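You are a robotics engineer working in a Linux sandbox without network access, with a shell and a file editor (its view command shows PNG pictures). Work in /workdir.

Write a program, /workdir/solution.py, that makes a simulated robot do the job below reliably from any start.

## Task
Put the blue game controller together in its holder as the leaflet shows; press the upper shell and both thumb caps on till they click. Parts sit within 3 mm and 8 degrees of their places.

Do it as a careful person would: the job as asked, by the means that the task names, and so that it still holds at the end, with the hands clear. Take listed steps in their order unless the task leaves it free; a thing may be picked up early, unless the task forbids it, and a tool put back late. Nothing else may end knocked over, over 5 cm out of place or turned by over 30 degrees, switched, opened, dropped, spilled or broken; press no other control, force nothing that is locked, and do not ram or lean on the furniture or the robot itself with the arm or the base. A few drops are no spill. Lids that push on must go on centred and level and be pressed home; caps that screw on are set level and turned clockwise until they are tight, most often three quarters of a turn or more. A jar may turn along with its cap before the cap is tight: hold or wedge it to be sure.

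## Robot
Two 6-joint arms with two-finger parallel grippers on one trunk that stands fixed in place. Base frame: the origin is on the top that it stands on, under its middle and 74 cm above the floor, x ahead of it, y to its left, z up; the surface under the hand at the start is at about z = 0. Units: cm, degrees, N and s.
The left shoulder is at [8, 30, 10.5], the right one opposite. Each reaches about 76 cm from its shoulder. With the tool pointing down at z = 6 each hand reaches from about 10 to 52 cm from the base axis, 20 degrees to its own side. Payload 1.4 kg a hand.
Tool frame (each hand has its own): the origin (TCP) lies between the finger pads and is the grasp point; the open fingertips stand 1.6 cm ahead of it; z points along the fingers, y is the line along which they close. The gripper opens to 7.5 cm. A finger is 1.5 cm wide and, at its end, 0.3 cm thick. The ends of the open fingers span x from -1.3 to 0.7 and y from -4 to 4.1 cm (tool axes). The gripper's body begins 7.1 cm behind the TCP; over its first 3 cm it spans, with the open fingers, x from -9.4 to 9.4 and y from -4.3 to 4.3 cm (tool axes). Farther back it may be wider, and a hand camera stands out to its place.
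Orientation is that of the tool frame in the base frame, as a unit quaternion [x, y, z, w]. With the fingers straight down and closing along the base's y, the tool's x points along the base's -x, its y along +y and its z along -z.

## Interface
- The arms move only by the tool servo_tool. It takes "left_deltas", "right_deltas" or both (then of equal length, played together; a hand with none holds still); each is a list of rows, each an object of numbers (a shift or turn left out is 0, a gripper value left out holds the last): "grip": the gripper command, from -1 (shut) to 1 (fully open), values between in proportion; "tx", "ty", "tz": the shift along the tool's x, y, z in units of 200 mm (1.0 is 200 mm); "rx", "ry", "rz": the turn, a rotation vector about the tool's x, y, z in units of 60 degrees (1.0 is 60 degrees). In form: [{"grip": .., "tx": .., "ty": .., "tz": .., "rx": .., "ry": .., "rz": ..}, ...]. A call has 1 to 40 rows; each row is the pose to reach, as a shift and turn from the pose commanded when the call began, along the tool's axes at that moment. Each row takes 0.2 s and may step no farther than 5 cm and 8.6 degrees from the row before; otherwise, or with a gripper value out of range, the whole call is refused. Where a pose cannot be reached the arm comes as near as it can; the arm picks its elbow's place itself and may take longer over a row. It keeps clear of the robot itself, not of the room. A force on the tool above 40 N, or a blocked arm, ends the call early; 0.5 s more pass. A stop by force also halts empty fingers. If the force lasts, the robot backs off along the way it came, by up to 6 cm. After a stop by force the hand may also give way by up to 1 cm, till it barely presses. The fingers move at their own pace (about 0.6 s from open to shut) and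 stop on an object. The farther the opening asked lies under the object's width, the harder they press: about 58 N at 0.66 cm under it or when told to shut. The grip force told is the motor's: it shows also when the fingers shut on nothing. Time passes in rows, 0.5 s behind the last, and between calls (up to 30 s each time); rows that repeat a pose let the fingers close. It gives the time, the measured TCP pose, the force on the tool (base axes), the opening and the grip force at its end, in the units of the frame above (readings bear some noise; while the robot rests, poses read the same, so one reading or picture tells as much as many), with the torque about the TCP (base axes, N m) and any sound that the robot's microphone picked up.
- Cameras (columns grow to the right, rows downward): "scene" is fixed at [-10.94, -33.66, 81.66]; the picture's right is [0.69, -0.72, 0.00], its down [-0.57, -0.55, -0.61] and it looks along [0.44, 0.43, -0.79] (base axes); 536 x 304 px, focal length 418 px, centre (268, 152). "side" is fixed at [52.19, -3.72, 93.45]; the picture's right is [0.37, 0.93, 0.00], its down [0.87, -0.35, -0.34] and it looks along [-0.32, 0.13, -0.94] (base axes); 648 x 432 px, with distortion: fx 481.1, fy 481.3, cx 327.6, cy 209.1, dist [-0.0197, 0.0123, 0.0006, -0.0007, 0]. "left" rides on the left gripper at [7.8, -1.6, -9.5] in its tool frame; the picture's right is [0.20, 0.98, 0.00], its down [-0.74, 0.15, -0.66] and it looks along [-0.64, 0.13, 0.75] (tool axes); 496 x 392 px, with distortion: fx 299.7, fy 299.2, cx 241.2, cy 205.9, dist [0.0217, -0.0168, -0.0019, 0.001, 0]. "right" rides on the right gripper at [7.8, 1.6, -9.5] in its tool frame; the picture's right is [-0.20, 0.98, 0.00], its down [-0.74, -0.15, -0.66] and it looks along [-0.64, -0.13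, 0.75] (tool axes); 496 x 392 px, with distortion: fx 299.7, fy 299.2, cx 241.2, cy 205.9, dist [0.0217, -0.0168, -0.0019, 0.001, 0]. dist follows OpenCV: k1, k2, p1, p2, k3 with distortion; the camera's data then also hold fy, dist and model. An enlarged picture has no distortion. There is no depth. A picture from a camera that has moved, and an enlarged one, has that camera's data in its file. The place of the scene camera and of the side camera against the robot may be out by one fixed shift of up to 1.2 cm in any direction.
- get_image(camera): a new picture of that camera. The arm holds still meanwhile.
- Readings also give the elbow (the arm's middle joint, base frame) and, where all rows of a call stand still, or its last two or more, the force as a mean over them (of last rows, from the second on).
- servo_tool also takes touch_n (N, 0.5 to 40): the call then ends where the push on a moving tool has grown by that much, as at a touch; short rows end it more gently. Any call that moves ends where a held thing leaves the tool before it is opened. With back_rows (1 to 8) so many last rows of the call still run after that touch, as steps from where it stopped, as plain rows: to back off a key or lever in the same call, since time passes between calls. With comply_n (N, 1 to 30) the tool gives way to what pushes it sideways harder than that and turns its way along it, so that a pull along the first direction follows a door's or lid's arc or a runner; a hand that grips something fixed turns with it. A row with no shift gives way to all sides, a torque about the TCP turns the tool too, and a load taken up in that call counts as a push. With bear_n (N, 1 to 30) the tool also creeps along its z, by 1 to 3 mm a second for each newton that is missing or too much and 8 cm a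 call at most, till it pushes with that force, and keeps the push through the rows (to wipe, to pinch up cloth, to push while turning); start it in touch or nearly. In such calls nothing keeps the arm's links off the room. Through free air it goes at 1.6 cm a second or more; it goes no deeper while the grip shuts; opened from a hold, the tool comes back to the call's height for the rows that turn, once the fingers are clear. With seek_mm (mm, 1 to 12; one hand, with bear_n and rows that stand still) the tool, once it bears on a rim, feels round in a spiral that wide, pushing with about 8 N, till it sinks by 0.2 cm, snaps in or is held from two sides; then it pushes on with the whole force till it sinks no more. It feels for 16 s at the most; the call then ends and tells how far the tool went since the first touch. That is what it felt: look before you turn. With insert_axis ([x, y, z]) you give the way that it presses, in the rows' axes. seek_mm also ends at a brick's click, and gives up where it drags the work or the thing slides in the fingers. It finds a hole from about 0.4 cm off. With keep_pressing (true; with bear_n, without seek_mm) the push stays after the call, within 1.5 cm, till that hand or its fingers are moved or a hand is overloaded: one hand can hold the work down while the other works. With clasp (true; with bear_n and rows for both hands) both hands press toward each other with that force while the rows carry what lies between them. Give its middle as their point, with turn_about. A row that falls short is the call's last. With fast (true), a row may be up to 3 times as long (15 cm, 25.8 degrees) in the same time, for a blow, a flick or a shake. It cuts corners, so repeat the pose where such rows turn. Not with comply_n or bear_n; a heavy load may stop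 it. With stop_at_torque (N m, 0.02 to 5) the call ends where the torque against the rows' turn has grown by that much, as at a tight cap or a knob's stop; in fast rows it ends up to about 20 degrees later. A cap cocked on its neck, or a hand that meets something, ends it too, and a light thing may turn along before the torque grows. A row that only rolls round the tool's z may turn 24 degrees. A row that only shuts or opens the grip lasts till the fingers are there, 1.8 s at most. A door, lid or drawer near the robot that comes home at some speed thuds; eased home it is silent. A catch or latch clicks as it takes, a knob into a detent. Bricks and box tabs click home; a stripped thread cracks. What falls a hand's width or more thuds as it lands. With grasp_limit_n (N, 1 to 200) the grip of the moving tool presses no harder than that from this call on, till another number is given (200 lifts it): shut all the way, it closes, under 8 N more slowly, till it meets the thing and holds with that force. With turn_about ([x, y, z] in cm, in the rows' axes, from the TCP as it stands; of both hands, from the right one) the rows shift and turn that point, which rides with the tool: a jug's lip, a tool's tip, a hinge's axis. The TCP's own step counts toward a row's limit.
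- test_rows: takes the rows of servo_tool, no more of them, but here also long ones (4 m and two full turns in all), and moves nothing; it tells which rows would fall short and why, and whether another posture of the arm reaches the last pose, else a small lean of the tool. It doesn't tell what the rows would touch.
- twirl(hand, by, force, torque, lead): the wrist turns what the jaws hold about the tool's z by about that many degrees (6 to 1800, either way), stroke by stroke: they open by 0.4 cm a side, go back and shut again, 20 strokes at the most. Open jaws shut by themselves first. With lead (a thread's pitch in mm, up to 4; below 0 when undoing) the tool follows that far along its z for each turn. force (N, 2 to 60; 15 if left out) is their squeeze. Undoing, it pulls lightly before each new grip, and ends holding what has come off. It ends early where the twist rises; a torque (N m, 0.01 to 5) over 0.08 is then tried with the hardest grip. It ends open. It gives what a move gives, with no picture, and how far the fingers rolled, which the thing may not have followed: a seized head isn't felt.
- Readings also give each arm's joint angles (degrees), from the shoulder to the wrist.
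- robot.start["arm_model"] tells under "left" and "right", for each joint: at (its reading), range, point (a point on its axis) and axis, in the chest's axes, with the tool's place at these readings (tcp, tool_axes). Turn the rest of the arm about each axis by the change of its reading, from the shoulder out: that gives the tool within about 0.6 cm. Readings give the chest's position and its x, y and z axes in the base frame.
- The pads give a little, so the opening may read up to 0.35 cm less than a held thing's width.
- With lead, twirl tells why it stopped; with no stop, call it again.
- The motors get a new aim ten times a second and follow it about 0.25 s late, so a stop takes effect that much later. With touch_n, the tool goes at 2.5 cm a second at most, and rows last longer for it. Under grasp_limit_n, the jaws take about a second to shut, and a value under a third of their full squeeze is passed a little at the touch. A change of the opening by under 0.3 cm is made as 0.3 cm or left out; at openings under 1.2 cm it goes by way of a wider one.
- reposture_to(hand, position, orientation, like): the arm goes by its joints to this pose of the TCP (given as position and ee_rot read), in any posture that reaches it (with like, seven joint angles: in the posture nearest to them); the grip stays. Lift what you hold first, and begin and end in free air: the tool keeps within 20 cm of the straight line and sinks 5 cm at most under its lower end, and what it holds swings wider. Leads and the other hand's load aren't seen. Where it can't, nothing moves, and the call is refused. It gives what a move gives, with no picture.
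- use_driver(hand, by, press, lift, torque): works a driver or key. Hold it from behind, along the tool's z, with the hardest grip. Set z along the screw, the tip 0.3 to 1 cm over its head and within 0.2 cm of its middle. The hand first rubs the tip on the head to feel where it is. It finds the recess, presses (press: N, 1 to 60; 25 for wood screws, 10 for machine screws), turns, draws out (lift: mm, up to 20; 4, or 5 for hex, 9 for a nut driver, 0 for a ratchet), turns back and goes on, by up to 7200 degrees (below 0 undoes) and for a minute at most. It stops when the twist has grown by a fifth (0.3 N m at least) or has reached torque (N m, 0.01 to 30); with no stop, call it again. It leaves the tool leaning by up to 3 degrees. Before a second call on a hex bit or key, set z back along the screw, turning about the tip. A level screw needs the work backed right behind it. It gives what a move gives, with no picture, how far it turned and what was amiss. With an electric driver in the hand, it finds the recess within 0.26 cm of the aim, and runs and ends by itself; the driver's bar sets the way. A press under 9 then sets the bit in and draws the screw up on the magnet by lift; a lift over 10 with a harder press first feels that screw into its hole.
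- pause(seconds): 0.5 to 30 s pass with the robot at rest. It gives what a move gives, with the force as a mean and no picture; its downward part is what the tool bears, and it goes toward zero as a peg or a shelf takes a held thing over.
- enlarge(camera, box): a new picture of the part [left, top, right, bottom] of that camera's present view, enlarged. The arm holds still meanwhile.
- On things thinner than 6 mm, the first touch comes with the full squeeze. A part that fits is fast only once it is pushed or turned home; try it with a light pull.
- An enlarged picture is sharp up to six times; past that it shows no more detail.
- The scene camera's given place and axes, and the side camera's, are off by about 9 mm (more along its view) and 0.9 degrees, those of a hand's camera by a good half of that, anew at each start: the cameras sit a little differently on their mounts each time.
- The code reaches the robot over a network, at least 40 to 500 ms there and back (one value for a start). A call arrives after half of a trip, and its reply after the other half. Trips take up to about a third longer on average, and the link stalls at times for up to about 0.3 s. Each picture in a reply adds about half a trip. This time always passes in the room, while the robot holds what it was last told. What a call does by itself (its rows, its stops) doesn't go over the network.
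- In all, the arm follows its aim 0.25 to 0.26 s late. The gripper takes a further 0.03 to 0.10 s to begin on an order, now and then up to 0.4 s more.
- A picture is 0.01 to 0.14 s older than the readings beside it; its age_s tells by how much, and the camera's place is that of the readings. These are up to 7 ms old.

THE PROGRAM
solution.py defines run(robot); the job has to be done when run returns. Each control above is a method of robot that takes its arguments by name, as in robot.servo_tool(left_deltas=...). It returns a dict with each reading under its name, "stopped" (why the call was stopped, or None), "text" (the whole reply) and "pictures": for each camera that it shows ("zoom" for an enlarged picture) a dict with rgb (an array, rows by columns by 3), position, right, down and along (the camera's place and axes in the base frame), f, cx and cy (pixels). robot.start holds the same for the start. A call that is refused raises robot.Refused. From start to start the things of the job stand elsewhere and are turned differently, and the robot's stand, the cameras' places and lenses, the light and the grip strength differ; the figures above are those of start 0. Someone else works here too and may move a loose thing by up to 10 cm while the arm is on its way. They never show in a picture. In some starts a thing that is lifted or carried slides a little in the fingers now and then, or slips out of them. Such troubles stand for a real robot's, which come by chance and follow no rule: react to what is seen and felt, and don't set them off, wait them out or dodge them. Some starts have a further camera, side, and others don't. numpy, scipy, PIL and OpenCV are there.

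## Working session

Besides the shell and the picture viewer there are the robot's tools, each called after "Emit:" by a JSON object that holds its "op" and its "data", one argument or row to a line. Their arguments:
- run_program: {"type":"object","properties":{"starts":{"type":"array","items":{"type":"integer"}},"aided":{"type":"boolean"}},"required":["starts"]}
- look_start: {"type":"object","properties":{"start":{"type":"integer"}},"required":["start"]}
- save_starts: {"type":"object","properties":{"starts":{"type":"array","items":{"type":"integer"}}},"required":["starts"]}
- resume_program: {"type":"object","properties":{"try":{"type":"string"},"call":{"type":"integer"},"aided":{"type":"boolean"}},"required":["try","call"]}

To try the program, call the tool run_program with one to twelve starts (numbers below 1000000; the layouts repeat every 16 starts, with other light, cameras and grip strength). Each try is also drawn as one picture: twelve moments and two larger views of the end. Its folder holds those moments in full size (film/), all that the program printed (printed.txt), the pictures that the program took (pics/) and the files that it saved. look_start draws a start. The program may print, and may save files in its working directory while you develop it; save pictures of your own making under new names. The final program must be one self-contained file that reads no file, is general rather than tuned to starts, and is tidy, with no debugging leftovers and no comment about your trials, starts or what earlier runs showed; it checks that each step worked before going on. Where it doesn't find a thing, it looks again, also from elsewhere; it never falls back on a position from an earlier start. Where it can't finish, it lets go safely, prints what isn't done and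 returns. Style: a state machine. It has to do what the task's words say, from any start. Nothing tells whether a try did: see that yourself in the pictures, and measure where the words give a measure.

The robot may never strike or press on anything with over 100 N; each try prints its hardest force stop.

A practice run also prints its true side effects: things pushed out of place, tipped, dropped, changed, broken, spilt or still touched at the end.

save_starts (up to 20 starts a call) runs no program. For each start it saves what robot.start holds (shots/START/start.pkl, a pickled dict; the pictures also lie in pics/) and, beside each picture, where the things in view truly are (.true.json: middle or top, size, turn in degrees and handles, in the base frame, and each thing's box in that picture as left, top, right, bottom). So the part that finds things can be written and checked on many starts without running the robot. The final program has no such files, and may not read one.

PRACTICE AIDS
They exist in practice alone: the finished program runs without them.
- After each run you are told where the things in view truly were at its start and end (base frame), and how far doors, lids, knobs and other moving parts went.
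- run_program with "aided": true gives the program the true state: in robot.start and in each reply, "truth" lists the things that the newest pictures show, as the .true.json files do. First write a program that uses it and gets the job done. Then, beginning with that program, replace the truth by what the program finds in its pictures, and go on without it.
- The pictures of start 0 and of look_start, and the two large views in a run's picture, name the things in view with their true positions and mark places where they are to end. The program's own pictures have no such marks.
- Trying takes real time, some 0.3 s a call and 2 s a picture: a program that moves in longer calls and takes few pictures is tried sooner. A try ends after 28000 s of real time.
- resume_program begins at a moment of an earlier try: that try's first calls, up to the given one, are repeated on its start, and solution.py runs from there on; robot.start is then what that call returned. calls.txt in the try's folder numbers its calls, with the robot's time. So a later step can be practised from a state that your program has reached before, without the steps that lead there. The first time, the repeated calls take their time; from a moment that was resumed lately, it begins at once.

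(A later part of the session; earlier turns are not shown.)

```bash
cd /workdir && cat src/d_fit.py src/e_arm.py
```

```text
# ---------------------------------------------------------------- fitting meshes to pictures

# Log colour to (brightness, red-green, yellow-blue); brightness counts less, for shadows.
OPPONENT = np.array([[0.25, 0.25, 0.25], [0.9, -0.9, 0.0], [0.5, 0.5, -1.0]], np.float32)


def opponent(rgb):
    return np.log(np.asarray(rgb, np.float32) + 12) @ OPPONENT.T


class View:
    """A picture without distortion, and the pose of its camera."""

    def __init__(self, picture, camera_pose=None):
        self.rgb = np.asarray(picture["rgb"], np.float32)
        self.height, self.width = self.rgb.shape[:2]
        self.f = float(picture["f"])
        self.centre = np.array([picture["cx"], picture["cy"]], float) - 0.5
        if picture.get("dist") is not None:
            K = np.array([[self.f, 0, self.centre[0]], [0, self.f, self.centre[1]], [0, 0, 1]])
            lens = K.copy()
            lens[1, 1] = picture.get("fy", self.f)
            maps = cv2.initUndistortRectifyMap(lens, np.asarray(picture["dist"], float), None, K,
                                               (self.width, self.height), cv2.CV_32FC1)
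            self.rgb = cv2.remap(self.rgb, *maps, cv2.INTER_LINEAR, borderMode=cv2.BORDER_REPLICATE)
        if camera_pose is None:
            axes = np.c_[picture["right"], picture["down"], picture["along"]]
            camera_pose = pose(picture["position"], Rotation.from_matrix(axes).as_matrix())
        self.pose = camera_pose

    def project(self, points):
        """Pixels and depths of points."""
        local = apply(inv(self.pose), points)
        depth = local[..., 2]
        return self.centre + self.f * local[..., :2] / np.maximum(depth, 0.5)[..., None], depth

    def on_plane(self, pixels, height=0.0):
        rays = np.c_[(np.atleast_2d(pixels) - self.centre) / self.f, np.ones(len(np.atleast_2d(pixels)))]
        rays = rays @ self.pose[:3, :3].T
        reach = (height - self.pose[2, 3]) / np.minimum(rays[:, 2], -1e-3)
        return self.pose[:3, 3] + rays * reach[:, None]

    def holds(self, pixels, margin=0.0):
        return ((pixels > margin) & (pixels < np.array([self.width, self.height]) - 1 - margin)).all(-1)

    def box(self, point, size):
        """The part of the picture that shows `size` cm around a point, enlarged six times at most."""
        pixel, depth = self.project(point)
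        whole = np.array([self.width, self.height], float)
        half = whole / 2 * np.clip(self.f * size / max(depth, 1.0) / whole.min(), 1 / 6, 1)
        middle = np.clip(pixel, half, whole - half)
        return np.clip(np.r_[middle - half, middle + half], 0, np.tile(whole, 2)).tolist()

    def sample(self, pixels):
        pixels = np.asarray(pixels, np.float32)
        return cv2.remap(self.rgb, pixels[..., 0], pixels[..., 1], cv2.INTER_LINEAR,
                         borderMode=cv2.BORDER_REPLICATE)


class Render:
    """Tells which face of some placed meshes a view shows at a pixel."""

    def __init__(self, view, placed):
        corners = np.vstack([apply(T, mesh.points)[mesh.faces] for mesh, T in placed])
        colours = np.vstack([mesh.colours for mesh, _ in placed])
        kinds = np.concatenate([mesh.kinds for mesh, _ in placed])
        normals = np.cross(corners[:, 1] - corners[:, 0], corners[:, 2] - corners[:, 0])
        normals /= np.linalg.norm(normals, axis=1)[:, None] + 1e-12
        pixels, depth = view.project(corners)
        corner = np.concatenate([pixels, np.ones(pixels.shape[:2] + (1,))], -1)
        keep = ((depth > 0.5).all(1) & (np.linalg.det(corner) < -0.02) & (pixels.max(1) > 0).all(1)
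                & (pixels.min(1) < (view.width, view.height)).all(1))
        self.low, self.high = pixels[keep].min(1), pixels[keep].max(1)
        self.weights = np.linalg.inv(corner[keep])
        self.planes = np.vstack([np.einsum("fij,fj->fi", self.weights, 1 / depth[keep]), np.zeros(3)])
        shade = 0.62 + 0.38 * np.maximum(normals[keep, 2:], 0)
        self.colours = np.vstack([colours[keep] * shade, TABLE])
        self.kinds = kinds[keep]

    def faces_at(self, pixels):
        """Index of the nearest face at each pixel (-1 is the table), and the colour that it has there."""
        x, y = pixels[:, :1].astype(np.float32), pixels[:, 1:].astype(np.float32)
        point, face = np.nonzero((x >= self.low[:, 0]) & (x <= self.high[:, 0])
                                 & (y >= self.low[:, 1]) & (y <= self.high[:, 1]))
        where = np.c_[pixels[point], np.ones(len(point))]
        inside = (np.einsum("ni,nij->nj", where, self.weights[face]) > -1e-6).all(1)
        in_hole = np.bincount(point[inside & (self.kinds[face] == MOUTH)], minlength=len(pixels)) > 1
        inside &= ~in_hole[point] | (self.kinds[face] == SOLID)
        order = np.argsort((where[inside] * self.planes[face[inside]]).sum(1))
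        found = np.full(len(pixels), -1)
        found[point[inside][order]] = face[inside][order]
        return found, self.colours[found] * np.where(in_hole, 0.45, 1.0)[:, None]

    def nearness(self, faces, pixels):
        return (np.c_[pixels, np.ones(len(pixels))] * self.planes[faces]).sum(1)


class Edges:
    """Points on the edges that a placed mesh should show in a view, with their colour steps."""

    def __init__(self, view, mesh, T, others=(), spacing=4.0):
        self.view = view
        ends, depth = view.project(apply(T, mesh.points)[mesh.lines])
        along = ends[:, 1] - ends[:, 0]
        length = np.linalg.norm(along, axis=1) * (depth > 0.5).all(1)
        spacing = max(spacing, np.minimum(length, 500).sum() / 5000)
        total = np.cumsum(np.minimum(length, 2000))
        marks = np.arange(spacing / 2, total[-1], spacing)
        line = np.searchsorted(total, marks)
        share = 1 - (total[line] - marks) / np.minimum(length[line], 2000)
        start, end = mesh.points[mesh.lines[line].T]
        points = start + share[:, None] * (end - start)
        pixels, depth = view.project(apply(T, points))
        normals = np.c_[along[line, 1], -along[line, 0]] / length[line, None]

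        render = Render(view, [(mesh, T), *others])
        (front, ahead), (back, behind) = (render.faces_at(pixels + side * normals) for side in (1.5, -1.5))
        nearest = np.maximum(render.nearness(front, pixels), render.nearness(back, pixels))
        steps = opponent(ahead) - opponent(behind)
        size = np.linalg.norm(steps, axis=1)
        keep = view.holds(pixels, 3) & (np.abs(nearest * depth - 1) * depth < 0.02) & (size > 0.1)
        self.points, self.pixels, self.normals = points[keep], pixels[keep], normals[keep]
        self.size, self.trust = size[keep], np.ones((keep.sum(), 3), np.float32)
        self.trust[np.linalg.norm(steps[keep, 1:], axis=1) > 0.12, 0] = 0.5
        steps = steps[keep] * self.trust
        self.steps = steps / np.linalg.norm(steps, axis=1)[:, None]

    def __len__(self):
        return len(self.points)

    def strength(self, slope, step):
        """0..1: how sharp some edges are, and how well their colour steps agree with the expected
        ones.  Both are indexed by point first.  Shadows may turn a step round, so each counts a little."""
        extra = (slice(None),) + (None,) * (step.ndim - 2)
        step = step * self.trust[extra]
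        agreement = (step * self.steps[extra]).sum(-1) / np.sqrt((step ** 2).sum(-1) + 1e-9)
        slope = (slope ** 2).sum(-1)
        return slope / (slope + (0.012 + 0.03 * self.size[extra]) ** 2) * (0.3 + 0.7 * np.maximum(agreement, 0))

    def search(self, reach):
        """Find the likeliest edges across each point: their offsets in pixels and strengths."""
        offsets = np.arange(-int(reach) - 4, int(reach) + 4.5, 0.5)
        across = self.pixels[:, None] + offsets[:, None] * self.normals[:, None]
        tangent = self.normals[:, None, ::-1] * (1, -1)
        colour = sum(self.view.sample(across + k * tangent) for k in (-1.5, 0, 1.5)) / 3
        slope = 2 * ndimage.gaussian_filter1d(colour, 1.6, axis=1, order=1)
        step = ndimage.gaussian_filter1d(opponent(colour), 3.2, axis=1, order=1)
        strength = self.strength((slope / (colour + 12)) @ OPPONENT.T, step)
        steepness = np.linalg.norm(slope, axis=2)
        before, here, after = steepness[:, :-2], steepness[:, 1:-1], steepness[:, 2:]
        peaks = strength[:, 1:-1] * ((here > before) & (here >= after))
        exact = offsets[1:-1] + 0.25 * (after - before) / np.maximum(2 * here - before - after, 1e-6)
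        best = np.argsort(-peaks, axis=1)[:, :4]
        self.offsets = np.take_along_axis(exact, best, 1)
        self.strengths = np.take_along_axis(peaks, best, 1)

    def match(self, T, spread):
        """Distance of each point, placed by T, to its likeliest edge, and the belief in it."""
        pixels, _ = self.view.project(apply(T, self.points))
        gaps = self.offsets - ((pixels - self.pixels) * self.normals).sum(1)[:, None]
        belief = self.strengths * np.exp(-0.5 * (gaps / spread) ** 2)
        best = belief.argmax(1)[:, None]
        return np.take_along_axis(gaps, best, 1)[:, 0], np.take_along_axis(belief, best, 1)[:, 0]

    def jacobian(self, T):
        """Pixels that each point moves across its edge for each unit of a step of T."""
        world = apply(T, self.points)
        pixels, depth = self.view.project(world)
        local = np.c_[self.view.f * self.normals, -((pixels - self.view.centre) * self.normals).sum(1)]
        shift = (local / depth[:, None]) @ self.view.pose[:3, :3].T
        return np.c_[shift, np.radians(np.cross(world - T[:3, 3], shift))]


class Fit:
    """The pose at which a mesh best explains the edges in some views.

    `slack` holds the standard deviations of the guess along the base's axes and about its own.
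    `score` is the share of the expected edges that were found, `likeness` the same with more weight
    on the bold ones, and `doubt` holds the deviations that remain.
    """

    def __init__(self, views, mesh, guess, slack, others=(), reach=8.0, start=None):
        axes = block_diag(np.eye(3), guess[:3, :3])
        prior = axes @ np.diag(1 / np.asarray(slack, float) ** 2) @ axes.T
        self.pose = guess if start is None else start
        self.score, self.likeness, self.count, self.doubt = 0.0, 0.0, 0, np.asarray(slack, float)
        for spreads in ((reach, reach, reach / 1.5, reach / 2), (reach / 2, reach / 3, 2, 1.5), (1.5, 1, 1)):
            edges = [e for e in (Edges(v, mesh, self.pose, others) for v in views) if len(e) > 5]
            if not edges:
                return
            for e in edges:
                e.search(1.5 * spreads[0])
            for spread in spreads:
                gap, belief = np.hstack([e.match(self.pose, spread) for e in edges])
                J = np.vstack([e.jacobian(self.pose) for e in edges])
                weighted = J.T * belief / (1.3 * spread) ** 2
                information = weighted @ J + prior
                pull = weighted @ gap + prior @ step_between(self.pose, guess)
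                self.pose = nudged(self.pose, np.linalg.solve(information, pull))
        belief = np.concatenate([e.match(self.pose, 1.2)[1] for e in edges])
        self.score, self.count = float(belief.mean()), len(belief)
        self.likeness = (self.score + np.average(belief, weights=np.concatenate([e.size for e in edges]) ** 2)) / 2
        self.doubt = np.sqrt(np.diag(np.linalg.inv(information)))


def sweep(view, mesh, guesses, radius, others=(), keep=1):
    """Slide the edges of each guessed pose over the picture, by up to `radius` cm.

    Gives the best (score, pose) pairs; the poses keep their heights.
    """
    depth = view.project(guesses[0][:3, 3])[1]
    cell = max(1.0, view.f / depth * np.ptp(mesh.points[:, :2], axis=0).max() / 70, view.f / depth * radius / 28)
    colours = opponent(cv2.GaussianBlur(view.rgb, (0, 0), 0.7 * cell))
    rows, columns = int(view.height / cell) + 1, int(view.width / cell) + 1
    shrink = np.float32([[cell, 0, 0], [0, cell, 0]])
    colours = cv2.warpAffine(colours, shrink, (columns, rows), flags=cv2.INTER_LINEAR | cv2.WARP_INVERSE_MAP)
    span = int(radius * view.f / depth / cell) + 1
    slopes = [np.pad(g, ((span + 1,) * 2, (span + 1,) * 2, (0, 0))) for g in np.gradient(colours, axis=(1, 0))]
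    windows = [np.lib.stride_tricks.sliding_window_view(g, (2 * span + 1,) * 2, (0, 1)) for g in slopes]
    results = []
    for guess in guesses:
        edges = Edges(view, mesh, guess, others, spacing=max(2.5, 2 * cell))
        if len(edges) < 8:
            continue
        x, y = np.round(edges.pixels / cell).astype(int).T + 1
        normals = edges.normals.astype(np.float32)[:, :, None, None, None]
        gradient = np.moveaxis(windows[0][y, x] * normals[:, 0] + windows[1][y, x] * normals[:, 1], 1, -1)
        scores = edges.strength(0.6 * gradient, gradient).mean(0)
        row, column = np.unravel_index(scores.argmax(), scores.shape)
        middle = apply(guess, edges.points.mean(0))
        shifted = view.project(middle)[0] + cell * np.array([column - span, row - span])
        shift = view.on_plane(shifted, middle[2])[0] - middle
        results.append((float(scores.max()), pose(shift) @ guess))
    return sorted(results, key=lambda r: -r[0])[:keep]


def close_fit(views, mesh, guess, slack, others=(), radius=0.3):
    """The best of a few fits that set out from a guess, and from the best place within a radius of it."""
    starts = [(2.0, guess), (5.0, guess)] + [(5.0, T) for _, T in sweep(views[0], mesh, [guess], radius, others)]
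    rough = max((Fit(views[:1], mesh, guess, slack, others, *start) for start in starts), key=lambda fit: fit.score)
    return Fit(views, mesh, guess, slack, others, 4.0 if views[1:] else 2.0, rough.pose)


def best_fit(view, mesh, guesses, radius, slack, others=(), tries=3):
    """The best fit from the likeliest of some guesses, each slid by up to a radius."""
    starts = [T for _, T in sweep(view, mesh, guesses, radius, others, tries)] or guesses[:1]
    return max((close_fit([view], mesh, T, slack, others) for T in starts), key=lambda fit: fit.likeness)


def backdrop(view, mesh, T):
    """A placed mesh that looks the same in a view, but lies so far off that it hides nothing."""
    eye = view.pose[:3, 3]
    return mesh, pose(-eye, 2 * np.eye(3)) @ T


def reckoned(seen, eye, expected, slack, doubt):
    """The shift along the line of sight that best squares a point that was seen with its expected place.

    Only its size tells how far off a thing is, which leaves some `doubt`.  `slack` is that of the expected place.
    """
    sight = (seen - eye) / norm(seen - eye)
    weights = sight / np.square(slack)
    return pose(sight * (weights @ (expected - seen)) / (weights @ sight + 1 / doubt ** 2))


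# ---------------------------------------------------------------- arms and hands

DOWN = pose(rotation=np.diag([-1.0, 1.0, -1.0]))
FINGER_TIP, FULL_OPENING, LINK_BALLS = 1.8, 7.5, 10
RAIL = np.array(list(itertools.product(np.linspace(-9.4, 0.7, 6), (-4.3, -2, 0, 2, 4.3), (-7.1, -10))))
WRIST_MOTOR = np.array(list(itertools.product((0, 3, 5.9), (-3, 0, 3), (-3, 3))))
FINGER_EDGE = np.array([(x, min(0.2 + 0.27 * depth, 2.4) if depth < 6 else 2.4, FINGER_TIP - depth)
                        for depth in (0, 0.6, 1.3, 2.1, 3.1, 4.3, 6.4, 8.7)
                        for x in np.linspace(0.7, -0.44 - depth, 4)])


def raised(T, by):
    return pose((0, 0, by)) @ T


def backed(tool, rise):
    """A tool pose drawn back along the fingers until it has risen by so much."""
    return tool @ pose((0, 0, rise / tool[2, 2]))


def line(start, goal, pace):
    """Poses on the straight way to a goal, `pace` cm apart at most."""
    step = step_between(start, goal)
    count = int(max(norm(step[:3]) / pace, norm(step[3:]) / 8.0)) + 1
    return [nudged(start, step * k / count) for k in range(1, count + 1)]


class Arm:
    """Kinematics of one arm, and balls that enclose it."""

    def __init__(self, start, side):
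        model = start["arm_model"][side]
        chest = pose(start["chest position"], np.array(start["chest axes"]).T)
        self.moving = [k for k, (low, high) in enumerate(model["range"]) if high > low]
        self.at, self.range, points, axes = (np.array(model[key], float)[self.moving]
                                             for key in ("at", "range", "point", "axis"))
        self.points = apply(chest, points)
        self.axes = axes @ chest[:3, :3].T / np.linalg.norm(axes, axis=1)[:, None]
        self.tool = chest @ pose(model["tcp"], Rotation.from_matrix(np.array(model["tool_axes"]).T).as_matrix())
        self.base = self.points[0, :2]
        camera = View(start["pictures"][side]).pose
        self.camera = inv(reading_of(start, side)) @ camera

    def chain(self, joints):
        """The tool's pose, and a point on each joint's axis with that axis."""
        R, shift, points, axes = np.eye(3), np.zeros(3), [], []
        for angle, point, axis in zip(joints - self.at, self.points, self.axes):
            points.append(R @ point + shift)
            axes.append(R @ axis)
            R = R @ turn(axis * angle)
            shift = points[-1] - R @ point
        return pose(shift, R) @ self.tool, np.array(points), np.array(axes)

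    def bearing(self, T):
        """Direction in which the wrist stands out from the base when the tool is at T."""
        wrist = apply(T, apply(inv(self.tool), self.points[-1]))[:2] - self.base
        return np.degrees(np.arctan2(wrist[1], wrist[0]))

    def distance(self, T):
        return norm(T[:2, 3] - self.base)

    def solve(self, T, margin=3.0):
        """Joint angles that put the tool at T, or None."""
        if not 8 < self.distance(T) < 68:
            return None
        joints = self.at.copy()
        swing = wrap(self.bearing(T) - self.bearing(self.tool))
        joints[0] += swing * self.axes[0, 2]
        joints[-1] = wrap(joints[-1] + (yaw_of(T @ inv(self.tool)) - swing) * self.axes[-1, 2])
        if abs(joints[-1]) > self.range[-1, 1] + 30:
            return None
        weights = np.array([1, 1, 1, 0.35, 0.35, 0.35])
        for _ in range(14):
            joints = np.clip(joints, self.range[:, 0] + margin, self.range[:, 1] - margin)
            tool, points, axes = self.chain(joints)
            miss = weights * np.r_[T[:3, 3] - tool[:3, 3],
                                   np.degrees(cv2.Rodrigues(T[:3, :3] @ tool[:3, :3].T)[0].ravel())]
            if norm(miss) < 0.05:
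                return joints
            J = weights[:, None] * np.vstack([np.radians(np.cross(axes, tool[:3, 3] - points)).T, axes.T])
            step = np.linalg.solve(J.T @ J + 2e-4 * np.eye(6), J.T @ miss)
            joints = joints + step * min(1.0, 30 / np.abs(step).max())
        return None

    def balls(self, joints, opening, tool=None):
        """Rows of x, y, z and radius that outline the arm and its hand."""
        model, points, axes = self.chain(joints)
        share = np.linspace(0, 1, 6)[:, None]
        links = np.vstack([points[1] + share[2:] * (points[2] - points[1]), points[2] + share * (points[3] - points[2])])
        wrist = pose(points[4], np.c_[axes[4], np.cross(axes[5], axes[4]), axes[5]])
        fingers = FINGER_EDGE + (0, opening / 2, 0)
        hand = np.vstack([self.camera[:3, 3] - 1.1 * self.camera[:3, 2], RAIL, fingers, fingers * (1, -1, 1)])
        centres = np.vstack([links, apply(model if tool is None else tool, hand), apply(wrist, WRIST_MOTOR)])
        return np.c_[centres, np.r_[np.full(LINK_BALLS, 4.6), 2.0, np.zeros(len(centres) - LINK_BALLS - 1)]]


def reading_of(reply, side):
    return pose(reply[side + "_position"], Rotation.from_quat(reply[side + "_ee_rot"]).as_matrix())


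class Setback(Exception):
    """A step didn't work."""


class Link:
    """Calls the robot's controls, and counts the clicks that their replies tell of."""

    def __init__(self, robot):
        self.robot, self.start, self.clicks = robot, robot.start, 0

    def __call__(self, control, **arguments):
        try:
            reply = getattr(self.robot, control)(**arguments)
        except self.robot.Refused as refusal:
            raise Setback(f"refused: {refusal}") from refusal
        self.clicks += sum(line.startswith("heard") and ("snap" in line or "click" in line)
                           for line in reply["text"].splitlines())
        return reply


class Camera:
    def __init__(self, link, name):
        self.link, self.name = link, name
        self.lens = View(link.start["pictures"][name])
        self.doubt = np.array([0.7, 1.0, 1.0])

    def look(self, at=None, size=None):
        """The whole view, or `size` cm around a point enlarged."""
        if at is None:
            return View(self.link("get_image", camera=self.name)["pictures"][self.name], self.lens.pose)
        return View(self.link("enlarge", camera=self.name, box=self.lens.box(at, size))["pictures"]["zoom"], self.lens.pose)

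    def in_front(self):
        """Placed meshes that belong to the camera's own carrier."""
        return []

    def anchor(self, seen, truth):
        """Put the camera's pose right by a thing that a fit has placed at `seen`."""
        self.lens.pose = truth @ inv(seen.pose) @ self.lens.pose


class Hand(Camera):
    """One hand with its camera.

    The readings are some millimetres and degrees off.  `error` is the step that puts them right,
    as far as the pictures have told, in axes that swing with the arm; `doubt` is how unsure the
    height and the two tilts still are.  `pose` is the reading put right.
    """

    def __init__(self, link, name):
        super().__init__(link, name)
        self.arm = Arm(link.start, name)
        self.mount, self.calibrated = self.arm.camera, False
        self.error, self.doubt = np.zeros(6), np.array([0.5, 3.0, 3.0])
        self.joints = self.home_joints = np.array(link.start[name + "_joint angles"], float)[self.arm.moving]
        self.note(link.start)
        self.home = self.aim = self.read

    def note(self, reply):
        joints = np.array(reply[self.name + "_joint angles"], float)[self.arm.moving]
        grown = np.hypot(self.doubt, norm(joints - self.joints) * np.array([0.006, 0.02, 0.02]))
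        self.doubt = np.maximum(self.doubt, np.minimum(grown, (0.4, 1.2, 1.2)))
        self.reply, self.joints = reply, joints
        self.read = reading_of(reply, self.name)
        self.opening = float(reply[self.name + "_width"])
        self.force = np.array(reply[self.name + "_ft_force"], float)

    def swing(self, T):
        return np.kron(np.eye(2), turn((0, 0, self.arm.bearing(T))))

    def put_right(self, reading):
        return nudged(reading, self.swing(reading) @ self.error)

    @property
    def pose(self):
        return self.put_right(self.read)

    def reading_for(self, T):
        rough = nudged(T, -self.swing(T) @ self.error)
        return nudged(T, -self.swing(rough) @ self.error)

    def anchor(self, seen, truth):
        self.error = self.swing(self.read).T @ step_between(self.read, truth @ inv(seen.pose) @ self.pose)
        self.doubt = np.minimum(self.doubt, np.maximum(3 * seen.doubt[2:5], (0.08, 0.3, 0.3)))

    def shift(self, by):
        """Take the hand to be so far from where it was thought to be."""
        self.error[:3] += self.swing(self.read)[:3, :3].T @ by

    # ------------------------------------------------ moving

    def play(self, poses, opening=None, gain=1.0, **options):
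        """Run through poses, one a row, and give the reason for a stop.

        The soft joints lag behind `aim`, the reading that they were last sent to.  `gain` is the
        share of that lag which is made up for: none where the hand touches something.
        """
        self.aim = nudged(self.aim, gain * step_between(self.aim, self.read))
        readings = [self.reading_for(T) for T in poses]
        readings = line(self.aim, readings[0], 4.5) + readings[1:]
        for first in range(0, len(readings), 40):
            batch = readings[first:first + 40]
            self.note(self.link("servo_tool", **self.rows(batch, opening), **options))
            self.aim = self.read if self.reply["stopped"] else batch[-1]
            if self.reply["stopped"]:
                return self.reply["stopped"]
        return None

    def rows(self, readings, opening=None):
        grip = {} if opening is None else {"grip": float(np.clip(2 * opening / FULL_OPENING - 1, -1, 1))}
        moves = [inv(self.aim) @ T for T in readings]
        values = [np.r_[move[:3, 3] / 20, turn_vector(move) / 60].tolist() for move in moves]
        return {self.name + "_deltas": [dict(zip(("tx", "ty", "tz", "rx", "ry", "rz"), row), **grip) for row in values]}

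    def reaches(self, goal):
        """Ask the robot whether the hand gets to a pose nearby, with a little to spare."""
        rows = self.rows([self.reading_for(T) for T in (goal, raised(goal, -0.5))])
        return "fall short" not in self.link("test_rows", **rows)["text"]

    def go(self, goal, opening=None, pace=3.0, gain=1.0, **options):
        start = nudged(self.aim, gain * step_between(self.aim, self.read))
        return self.play(line(self.put_right(start), goal, pace), opening, gain, **options)

    def settle(self, goal, within=0.1, pace=3.0):
        """Go to a pose, and make up for the joints' friction in further small moves."""
        stopped = self.go(goal, pace=pace, gain=0.7)
        for _ in range(3):
            miss = step_between(self.pose, goal)
            if stopped or norm(miss[:3]) + norm(miss[3:]) / 15 < within or self.force[2] > 7:
                break
            stopped = self.go(goal, gain=0.6)
        return stopped

    def set_fingers(self, opening, **options):
        self.play([self.put_right(self.aim)], opening, 0.0, **options)

    # ------------------------------------------------ looking

    def look(self, at=None, size=None):
        self.lens.pose = self.pose @ self.mount
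        return super().look(at, size)

    def in_front(self):
        return [(finger_mesh(self.opening), self.pose)]

    def calibrate(self):
        """Find out from the fingers in the picture how the camera sits on its mount."""
        mesh, tool = self.in_front()[0]
        views = [self.look(), self.look(apply(tool, (-1, 0, -1)), self.opening + 3)]
        fits = []
        for x, y in itertools.product((-1.0, 0.0, 1.0), (-0.6, 0.6)):
            guesses = [pose(views[0].pose[:3, :3] @ (y, x, depth)) @ tool for depth in np.arange(-2.0, 2.1, 0.4)]
            fits += [Fit(views[:1], mesh, T, (0.5, 0.5, 0.5, 0.4, 0.4, 0.4), reach=7)
                     for _, T in sweep(views[0], mesh, guesses, 1.0, keep=2)]
        rough = max(fits, key=lambda fit: fit.score).pose
        fit = Fit(views, mesh, pose(rough[:3, 3], tool[:3, :3]), (0.5, 0.5, 0.5, 0.1, 0.1, 0.1), reach=5, start=rough)
        if fit.score > 0.46:
            self.mount, self.calibrated = inv(fit.pose) @ views[0].pose, True
```

```bash
cd /workdir && cat src/f_room.py src/g_parts.py
```

```text
# ---------------------------------------------------------------- what is in the way

class Solid:
    """A convex obstacle: the hull of some corners."""

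    def __init__(self, corners):
        planes = np.unique(ConvexHull(corners).equations.round(5), axis=0)
        self.normals, self.offsets = planes[:, :3], -planes[:, 3]

    def gaps(self, points):
        return (points @ self.normals.T - self.offsets).max(-1)

    def hides(self, eye, points, margin):
        """Whether the line of sight to each point comes closer than `margin`."""
        outside = self.normals @ eye - self.offsets - margin
        rate = (points - eye) @ self.normals.T
        share = -outside / np.where(np.abs(rate) < 1e-6, 1e-6, rate)
        enters = np.where(rate <= -1e-6, share, 0).max(-1)
        leaves = np.where(rate > -1e-6, share, 1).min(-1)
        return np.maximum(enters, 0) < np.minimum(leaves, 1)


class Relief:
    """A placed mesh as an obstacle that follows its shape as seen from above."""

    STEP, CORNER, SHAPE = 0.2, np.array([-13.0, -10.0, 0.0]), np.array([131, 101, 36])

    def __init__(self, mesh, T):
        self.to_local = inv(T)
        self.heights = np.full(self.SHAPE[:2], -1.0, np.float32)
        faces = mesh.points[mesh.faces]
        for face in faces[np.argsort(faces[..., 2].max(1))]:
            cv2.fillConvexPoly(self.heights, self.index(face)[:, [1, 0]].copy(), face[:, 2].max())
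        outside = self.STEP * np.arange(self.SHAPE[2]) > self.heights[..., None]
        self.distance = self.STEP * (ndimage.distance_transform_edt(outside) - ndimage.distance_transform_edt(~outside))

    def index(self, local):
        return np.clip(np.round((local - self.CORNER) / self.STEP), 0, self.SHAPE - 1).astype(np.int32)

    def gaps(self, points):
        local = apply(self.to_local, points)
        index = self.index(local)
        beyond = np.linalg.norm(local - self.CORNER - self.STEP * index, axis=1)
        return np.where(beyond < self.STEP, self.distance[tuple(index.T)], np.hypot(self.distance[tuple(index.T)], beyond))

    def height(self, point):
        """How high a thing rests that lies about a point."""
        around = self.index(apply(self.to_local, point) + np.c_[circle(0.8), np.zeros(20)])
        return max(float(np.median(self.heights[around[:, 0], around[:, 1]])), 0.0)


def block(T, low, high):
    return Solid(apply(T, list(itertools.product(*zip(low, high)))))


def bounds(mesh, T):
    """The box round a placed mesh, drawn down into the table."""
    corners = apply(T, list(itertools.product(*zip(mesh.points.min(0), mesh.points.max(0)))))
    return Solid(np.vstack([corners, corners - (0, 0, 5)]))


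def furniture(holder, leaflet):
    """The fixed things of the station, which is laid out round the holder: its leaflet and the next
    station's, the side wall, and the robot's camera pole.  A leaflet that wasn't seen is given more room."""
    def stand(T, margin):
        section = [(-2 - margin, -5), (10.8 - margin, 26.5), (20, 26.5), (20, -5)]
        return Solid(apply(T, [(x, y, z) for x in (-21 - margin, 21 + margin) for y, z in section]))

    own = stand(holder @ flat(0, LEAFLET_SETBACK), 1.0) if leaflet is None else stand(leaflet, 0.0)
    return [own, stand(holder @ flat(62, LEAFLET_SETBACK), 1.0),
            block(holder, (-60, -99, -9), (-33.5, 99, 150)), block(np.eye(4), (-4.5, -4.5, -9), (4.5, 4.5, 40))]


def lowest_tip(tool, opening):
    return apply(tool, [(x, y * opening / 2, FINGER_TIP) for x in (0.7, -0.44) for y in (1, -1)])[:, 2].min()


def gripper_solids(tool, opening):
    fingers = np.split(apply(tool, finger_mesh(opening).points), 2)
    return [Solid(finger) for finger in fingers] + [block(tool, (-9.4, -6.2, -12), (0.2, 6.2, -6))]


class Room:
    """Judges poses and finds routes for one hand, while the other one waits at home."""

    def __init__(self, hand, other_hand, fixed, loose):
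        self.hand, self.arm, self.fixed, self.loose = hand, hand.arm, fixed, loose
        self.other = other_hand.arm.balls(other_hand.home_joints, FULL_OPENING)[::2]
        self.base = Solid([(x, y, z) for x, y in circle(5.0, *self.arm.base, 10) for z in (-5, 18)])

    def gaps(self, joints, tool, opening):
        """The least gaps in cm to the fixed and to the loose things."""
        balls = self.arm.balls(joints, opening, tool)
        apart = cdist(balls[:, :3], self.other[:, :3]) - balls[:, 3:] - self.other[:, 3]
        above = (balls[:, 2] - balls[:, 3])[balls[:, 3] > 0]
        fixed, loose = ([(thing.gaps(balls[:, :3]) - balls[:, 3]).min() for thing in things]
                        for things in (self.fixed, self.loose))
        own_base = (self.base.gaps(balls[LINK_BALLS:, :3]) - balls[LINK_BALLS:, 3]).min()
        return min([apart.min() - 2, above.min() + 1, own_base] + fixed), min([9.0] + loose)

    def cost(self, tool, opening, rise):
        """How awkward it is to come down on a tool pose from `rise` above it; inf if it can't be done."""
        total = 0.0
        for T in (tool, backed(tool, rise)):
            joints = self.arm.solve(T)
            if joints is None:
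                return np.inf
            fixed, loose = self.gaps(joints, T, opening)
            if fixed < -0.3 or lowest_tip(T, opening) < 0.1:
                return np.inf
            spare = np.minimum(joints - self.arm.range[:, 0], self.arm.range[:, 1] - joints).min()
            total += (max(3.0 - fixed, 0) ** 3 + 60 * (fixed < 0.3) + 20 * max(0.8 - loose, 0) ** 2
                      + (max(12 - spare, 0) / 5) ** 2 + (joints[-1] / 120) ** 2 + (max(20 - joints[2], 0) / 5) ** 2)
        return total

    def leg(self, first, second):
        """Poses and joint angles on the way between two (pose, joints) stops, at an even climb."""
        (A, a), (B, b) = first, second
        count = 1
        while True:
            shares = np.arange(count + 1) / count
            joints = [a + share * (b - a) for share in shares]
            poses = [self.arm.chain(q)[0] for q in joints]
            ends = step_between(poses[0], A), step_between(poses[-1], B)
            poses = [nudged(T, ends[0] + share * (ends[1] - ends[0])) for T, share in zip(poses, shares)]
            for T, share in zip(poses, shares):
                T[2, 3] = A[2, 3] + share * (B[2, 3] - A[2, 3])
            steps = [step_between(S, T) for S, T in zip(poses, poses[1:])]
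            excess = max(max(norm(s[:3]) / 3.5, norm(s[3:]) / 7.5) for s in steps)
            if excess <= 1:
                return list(zip(poses, joints))[1:]
            count = int(count * excess) + 1

    def detours(self, ends):
        """Lists of poses by way of which the hand may go between two (pose, joints) stops."""
        height = max(T[2, 3] for T, _ in ends)
        bearings = [self.arm.bearing(T) for T, _ in ends]
        rolls = [joints[-1] for _, joints in ends]
        yield []
        for radius in (34, 28, 40):
            first, last = (self.waypoint(radius, bearing, roll, height) for bearing, roll in zip(bearings, rolls))
            yield from ([first], [last], [first, last])
            for bearing in (np.mean(bearings), -20, -40):
                yield [self.waypoint(radius, bearing, 0, height)]
                yield [first, *(self.waypoint(radius, bearing, roll, height) for roll in rolls), last]
        for distance, direction in itertools.product((5, 10), range(0, 360, 45)):
            first, last = (pose(turn((0, 0, direction))[:, 0] * distance) @ T for T, _ in ends)
            yield from ([first], [last], [first, last])

    def route(self, goal, opening):
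        """Poses that lead to the goal clear of the fixed things, or None."""
        ends = [(self.hand.pose, self.hand.joints), (goal, self.arm.solve(goal, margin=0.0))]
        if ends[1][1] is None:
            return None
        wanted = min([1.8] + [self.gaps(joints, T, opening)[0] for T, joints in ends]) - 0.3
        best, widest = None, min(wanted - 0.3, 0.3)
        for detour in self.detours(ends):
            stops = [ends[0], *((T, self.arm.solve(T, margin=0.0)) for T in detour), ends[1]]
            if any(joints is None for _, joints in stops):
                continue
            way = [step for pair in zip(stops, stops[1:]) for step in self.leg(*pair)]
            gap = min(self.gaps(joints, T, opening)[0] for T, joints in way)
            if gap > widest:
                best, widest = [T for T, _ in way], gap
            if widest >= wanted:
                break
        return best

    def waypoint(self, radius, bearing, roll, height):
        """The tool pointing straight down from a wrist at this radius and bearing."""
        wrist = apply(inv(self.arm.tool), self.arm.points[-1])
        return (flat(*self.arm.base, height, bearing) @ flat(radius, yaw=roll * self.arm.axes[-1, 2])
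                @ DOWN @ pose((-wrist[0], -wrist[1], 0)))



# ---------------------------------------------------------------- the parts and how they are held

class Hold:
    """A way to hold a part: the tool's yaw against it, the width between the pads, the height of
    the fingertips above its underside and the middle of the pinch.  For a part that has tipped
    over these refer to a `frame` other than its own."""

    def __init__(self, yaw, width, tip, middle=(0.0, 0.0), frame=np.eye(4)):
        self.yaw, self.width, self.tip, self.middle, self.frame = yaw, width, tip, middle, frame
        self.pinch = apply(frame, (*middle, tip + 0.4))

    def tool(self, lean=0.0, cant=0.0):
        """The tool's pose in the part's frame.  A lean points the fingers away from the hand
        camera, a cant tips them sideways."""
        tool = DOWN @ pose(rotation=turn((0, -lean, 0)))
        corners = apply(tool, [(0.7, 0, FINGER_TIP), (-0.44, 0, FINGER_TIP)])
        ahead = corners[:, 0].mean() + 0.1 - 0.011 * lean
        return (self.frame @ flat(*self.middle, self.tip, self.yaw) @ pose(rotation=turn((cant, 0, 0)))
                @ pose((-ahead, 0, -corners[:, 2].min())) @ tool)

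    def squared(self, T):
        """What the pads make of a part's pose in the tool's frame when they shut on it."""
        across = (T @ self.tool())[:3, 1]
        pinch = apply(T, self.pinch)
        return pose(pinch * (1, 0, 1), turn(np.degrees(np.cross(across, (0, 1, 0))))) @ pose(-pinch) @ T


class Part:
    """A part of the controller.

    It looks the same after a turn by `period`, and `tilts` are the angles at which it may lie
    after a fall.  From above it shows as a patch of `tint` whose area lies within `areas`.
    `seat` is its place in the holder's frame, `entry` the height above that at which it may first
    touch, `home` the height under which it is in, and `guides` names what it is lined up with.
    `holds` serve to seat it, `spare_holds` only to move it about the table, and each list of
    `presses` to press it at one point till it clicks.  `pose` is where it lies, if known.
    """

    def __init__(self, name, mesh, period, tilts, tint, areas, seat, entry, guides, holds, spare_holds=(),
                 home=0.18, presses=(), soft=False, close_up=None):
        self.name, self.mesh, self.period, self.tint, self.areas = name, mesh, period, tint, areas
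        self.seat, self.entry, self.home, self.guides = seat, entry, home, guides
        self.holds, self.spare_holds, self.presses = holds, list(spare_holds), presses
        self.size = np.ptp(mesh.points, axis=0)
        self.middle = (mesh.points.min(0) + mesh.points.max(0)) / 2
        self.outline = np.vstack([mesh.points[mesh.lines].mean(1), mesh.points])
        self.round, self.broad, self.soft = period < 90, self.size[0] * self.size[1] > 12, soft
        self.depth_doubt = (0.7 if soft else 0.45) / self.size[0]
        self.focus, self.field = close_up or (self.middle, min(norm(self.size) + 2, 13))
        yaws = [0.0] if self.round else np.arange(0, period, 7.5)
        self.upright = [self.resting(turn((0, 0, yaw))) for yaw in yaws]
        self.tipped = [self.resting(turn((0, 0, yaw)) @ turn((tilt, 0, 0)) @ turn((0, 0, spin)))
                       for tilt in tilts for yaw in (yaws if tilt == 180 else np.arange(0, 360, 10))
                       for spin in ((0, 45) if period == 90 and tilt != 180 else (0,))]
        self.pose, self.fallen, self.shifted = None, False, False
        self.failed_grasps, self.false_places = [], []
        self.setbacks = self.moves = self.approaches = self.pressings = 0

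    def resting(self, rotation):
        """The pose at which the part, so turned, lies on the table with its middle over the origin."""
        T = pose(rotation=rotation) @ pose(-self.middle)
        return raised(T, -apply(T, self.mesh.points)[:, 2].min())

    def turned(self, T):
        """All the poses at which the part looks as it does at T."""
        return [T @ flat(yaw=yaw) for yaw in np.arange(0, 360, self.period)]

    def righting_holds(self):
        """Holds on the tipped part that pinch it along an axis about which it can be turned upright."""
        T, holds = self.pose, []
        middle, points = apply(T, self.middle), apply(T, self.outline)
        if tilt_of(T) < 155:
            yaws = np.degrees(np.arctan2(T[1, 2], T[0, 2])) + np.array([0, 180])
        else:
            yaws = np.degrees(np.arctan2(T[1, 0], T[0, 0])) + np.arange(0, 360, 30 if self.round else 90)
        for yaw in yaws:
            frame = flat(*middle[:2], points[:, 2].min(), yaw)
            width = np.ptp(apply(inv(frame), points)[:, 1])
            if width < FULL_OPENING - 1:
                holds.append(Hold(0, width, max(middle[2] - frame[2, 3] - 0.5, 0.25), frame=inv(T) @ frame))
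        return holds

    def misgiving(self, tool):
        """The extra cost of a tool pose that is like some at which the part couldn't be taken."""
        return sum(12 * np.exp(-norm(T[:3, 3] - tool[:3, 3]) ** 2 / 8 - (angle_between(T, tool) / 25) ** 2)
                   for T in self.failed_grasps)

    def shown_by(self, fit):
        """Whether a fit is good enough.  It has to be better if the part is tipped or was sought there in vain."""
        misses = sum(norm(apply(fit.pose, self.middle)[:2] - place[:2]) < 2.5 for place in self.false_places)
        return fit.likeness > min(0.44 + 0.1 * (tilt_of(fit.pose) > 30) + 0.06 * misses, 0.62)


def controller_parts():
    """The parts in the order of the leaflet."""
    def all_round(width, tip):
        return [Hold(yaw, width, tip) for yaw in (90, 60, 120, 30, 150)]

    def motor(name, mesh, x):
        return Part(name, mesh, 15, (90, 180), "warm", (0.7, 16), flat(x, -2.36, FLOOR), 0.62, shell, all_round(1.98, 1.1))

    def cap(name, x):
        return Part(name, cap_shape, 15, (40, 68, 90, 180), "dark", (1.2, 16), board @ flat(x, 0.04, 1.29), 0.8,
                    ("board", "upper shell"), all_round(2.0, 0.75), home=0.4, presses=[all_round(0, 1.7)], soft=True)

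    shell, board, cap_shape = ("lower shell",), flat(0, 1.83, POST_TOP), cap_mesh()
    return [
        motor("red motor", motor_mesh((150, 45, 35), 0.84), -5.92),
        motor("yellow motor", motor_mesh((160, 130, 20), 0.595), 5.92),
        Part("battery", battery_mesh(), 180, (90, 180), "light", (4, 36), flat(0, 1.8, FLOOR), 0.35, shell,
             [Hold(90, 4.8, 0.55), Hold(0, 3.02, 0.55), Hold(180, 3.02, 0.55)], home=0.25),
        Part("board", board_mesh(), 360, (), "green", (8, 90), board, 0.6, shell,
             [Hold(yaw, 2.4, 0.2, (0, -0.8)) for yaw in (90, 270)],
             [Hold(yaw, 1.58, 0.4, (x, 0)) for yaw in range(0, 360, 90) for x in (5, -5)]
             + [Hold(yaw, 0.42, 1.4, (x, 0)) for yaw in range(15, 360, 30) for x in (5, -5)]),
        Part("key row", key_row_mesh(), 180, (90,), "warm", (1.5, 18), board @ flat(0, 1.448, 0.255), 0.33, ("board",),
             [Hold(90, 4.39, 0.9), Hold(0, 0.84, 0.75), Hold(180, 0.84, 0.75)],
             [Hold(0, 0.84, 0.7, (x, 0)) for x in (1.15, -1.15)]),
        Part("cross key", cross_key_mesh(), 90, (98, 180), "light", (1.5, 16), board @ flat(0, -0.8, 0.255), 0.33, ("board",),
             [Hold(90, 2.2, 0.85)], [Hold(45, 2.12, 0.7)]),
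        Part("upper shell", upper_shell_mesh(), 360, (), "blue", (35, 190), flat(0, 0, RIM), 0.6, None,
             [Hold(yaw, 5.59, 0.7, (0, 1.83)) for yaw in (0, 180)],
             [Hold(yaw + 9 * side, 3.85, 0.7, (5.9 * side, -2.2)) for yaw in (90, 270) for side in (1, -1)],
             home=0.25, close_up=((0, 2.0, 1.6), 6.0),
             presses=[[Hold(yaw, 5.4, 1.95, (0, y)) for yaw in (90, 270)] for y in (0.6, 1.6, -0.2)]),
        cap("left thumb cap", -5.0),
        cap("right thumb cap", 5.0),
    ]
```

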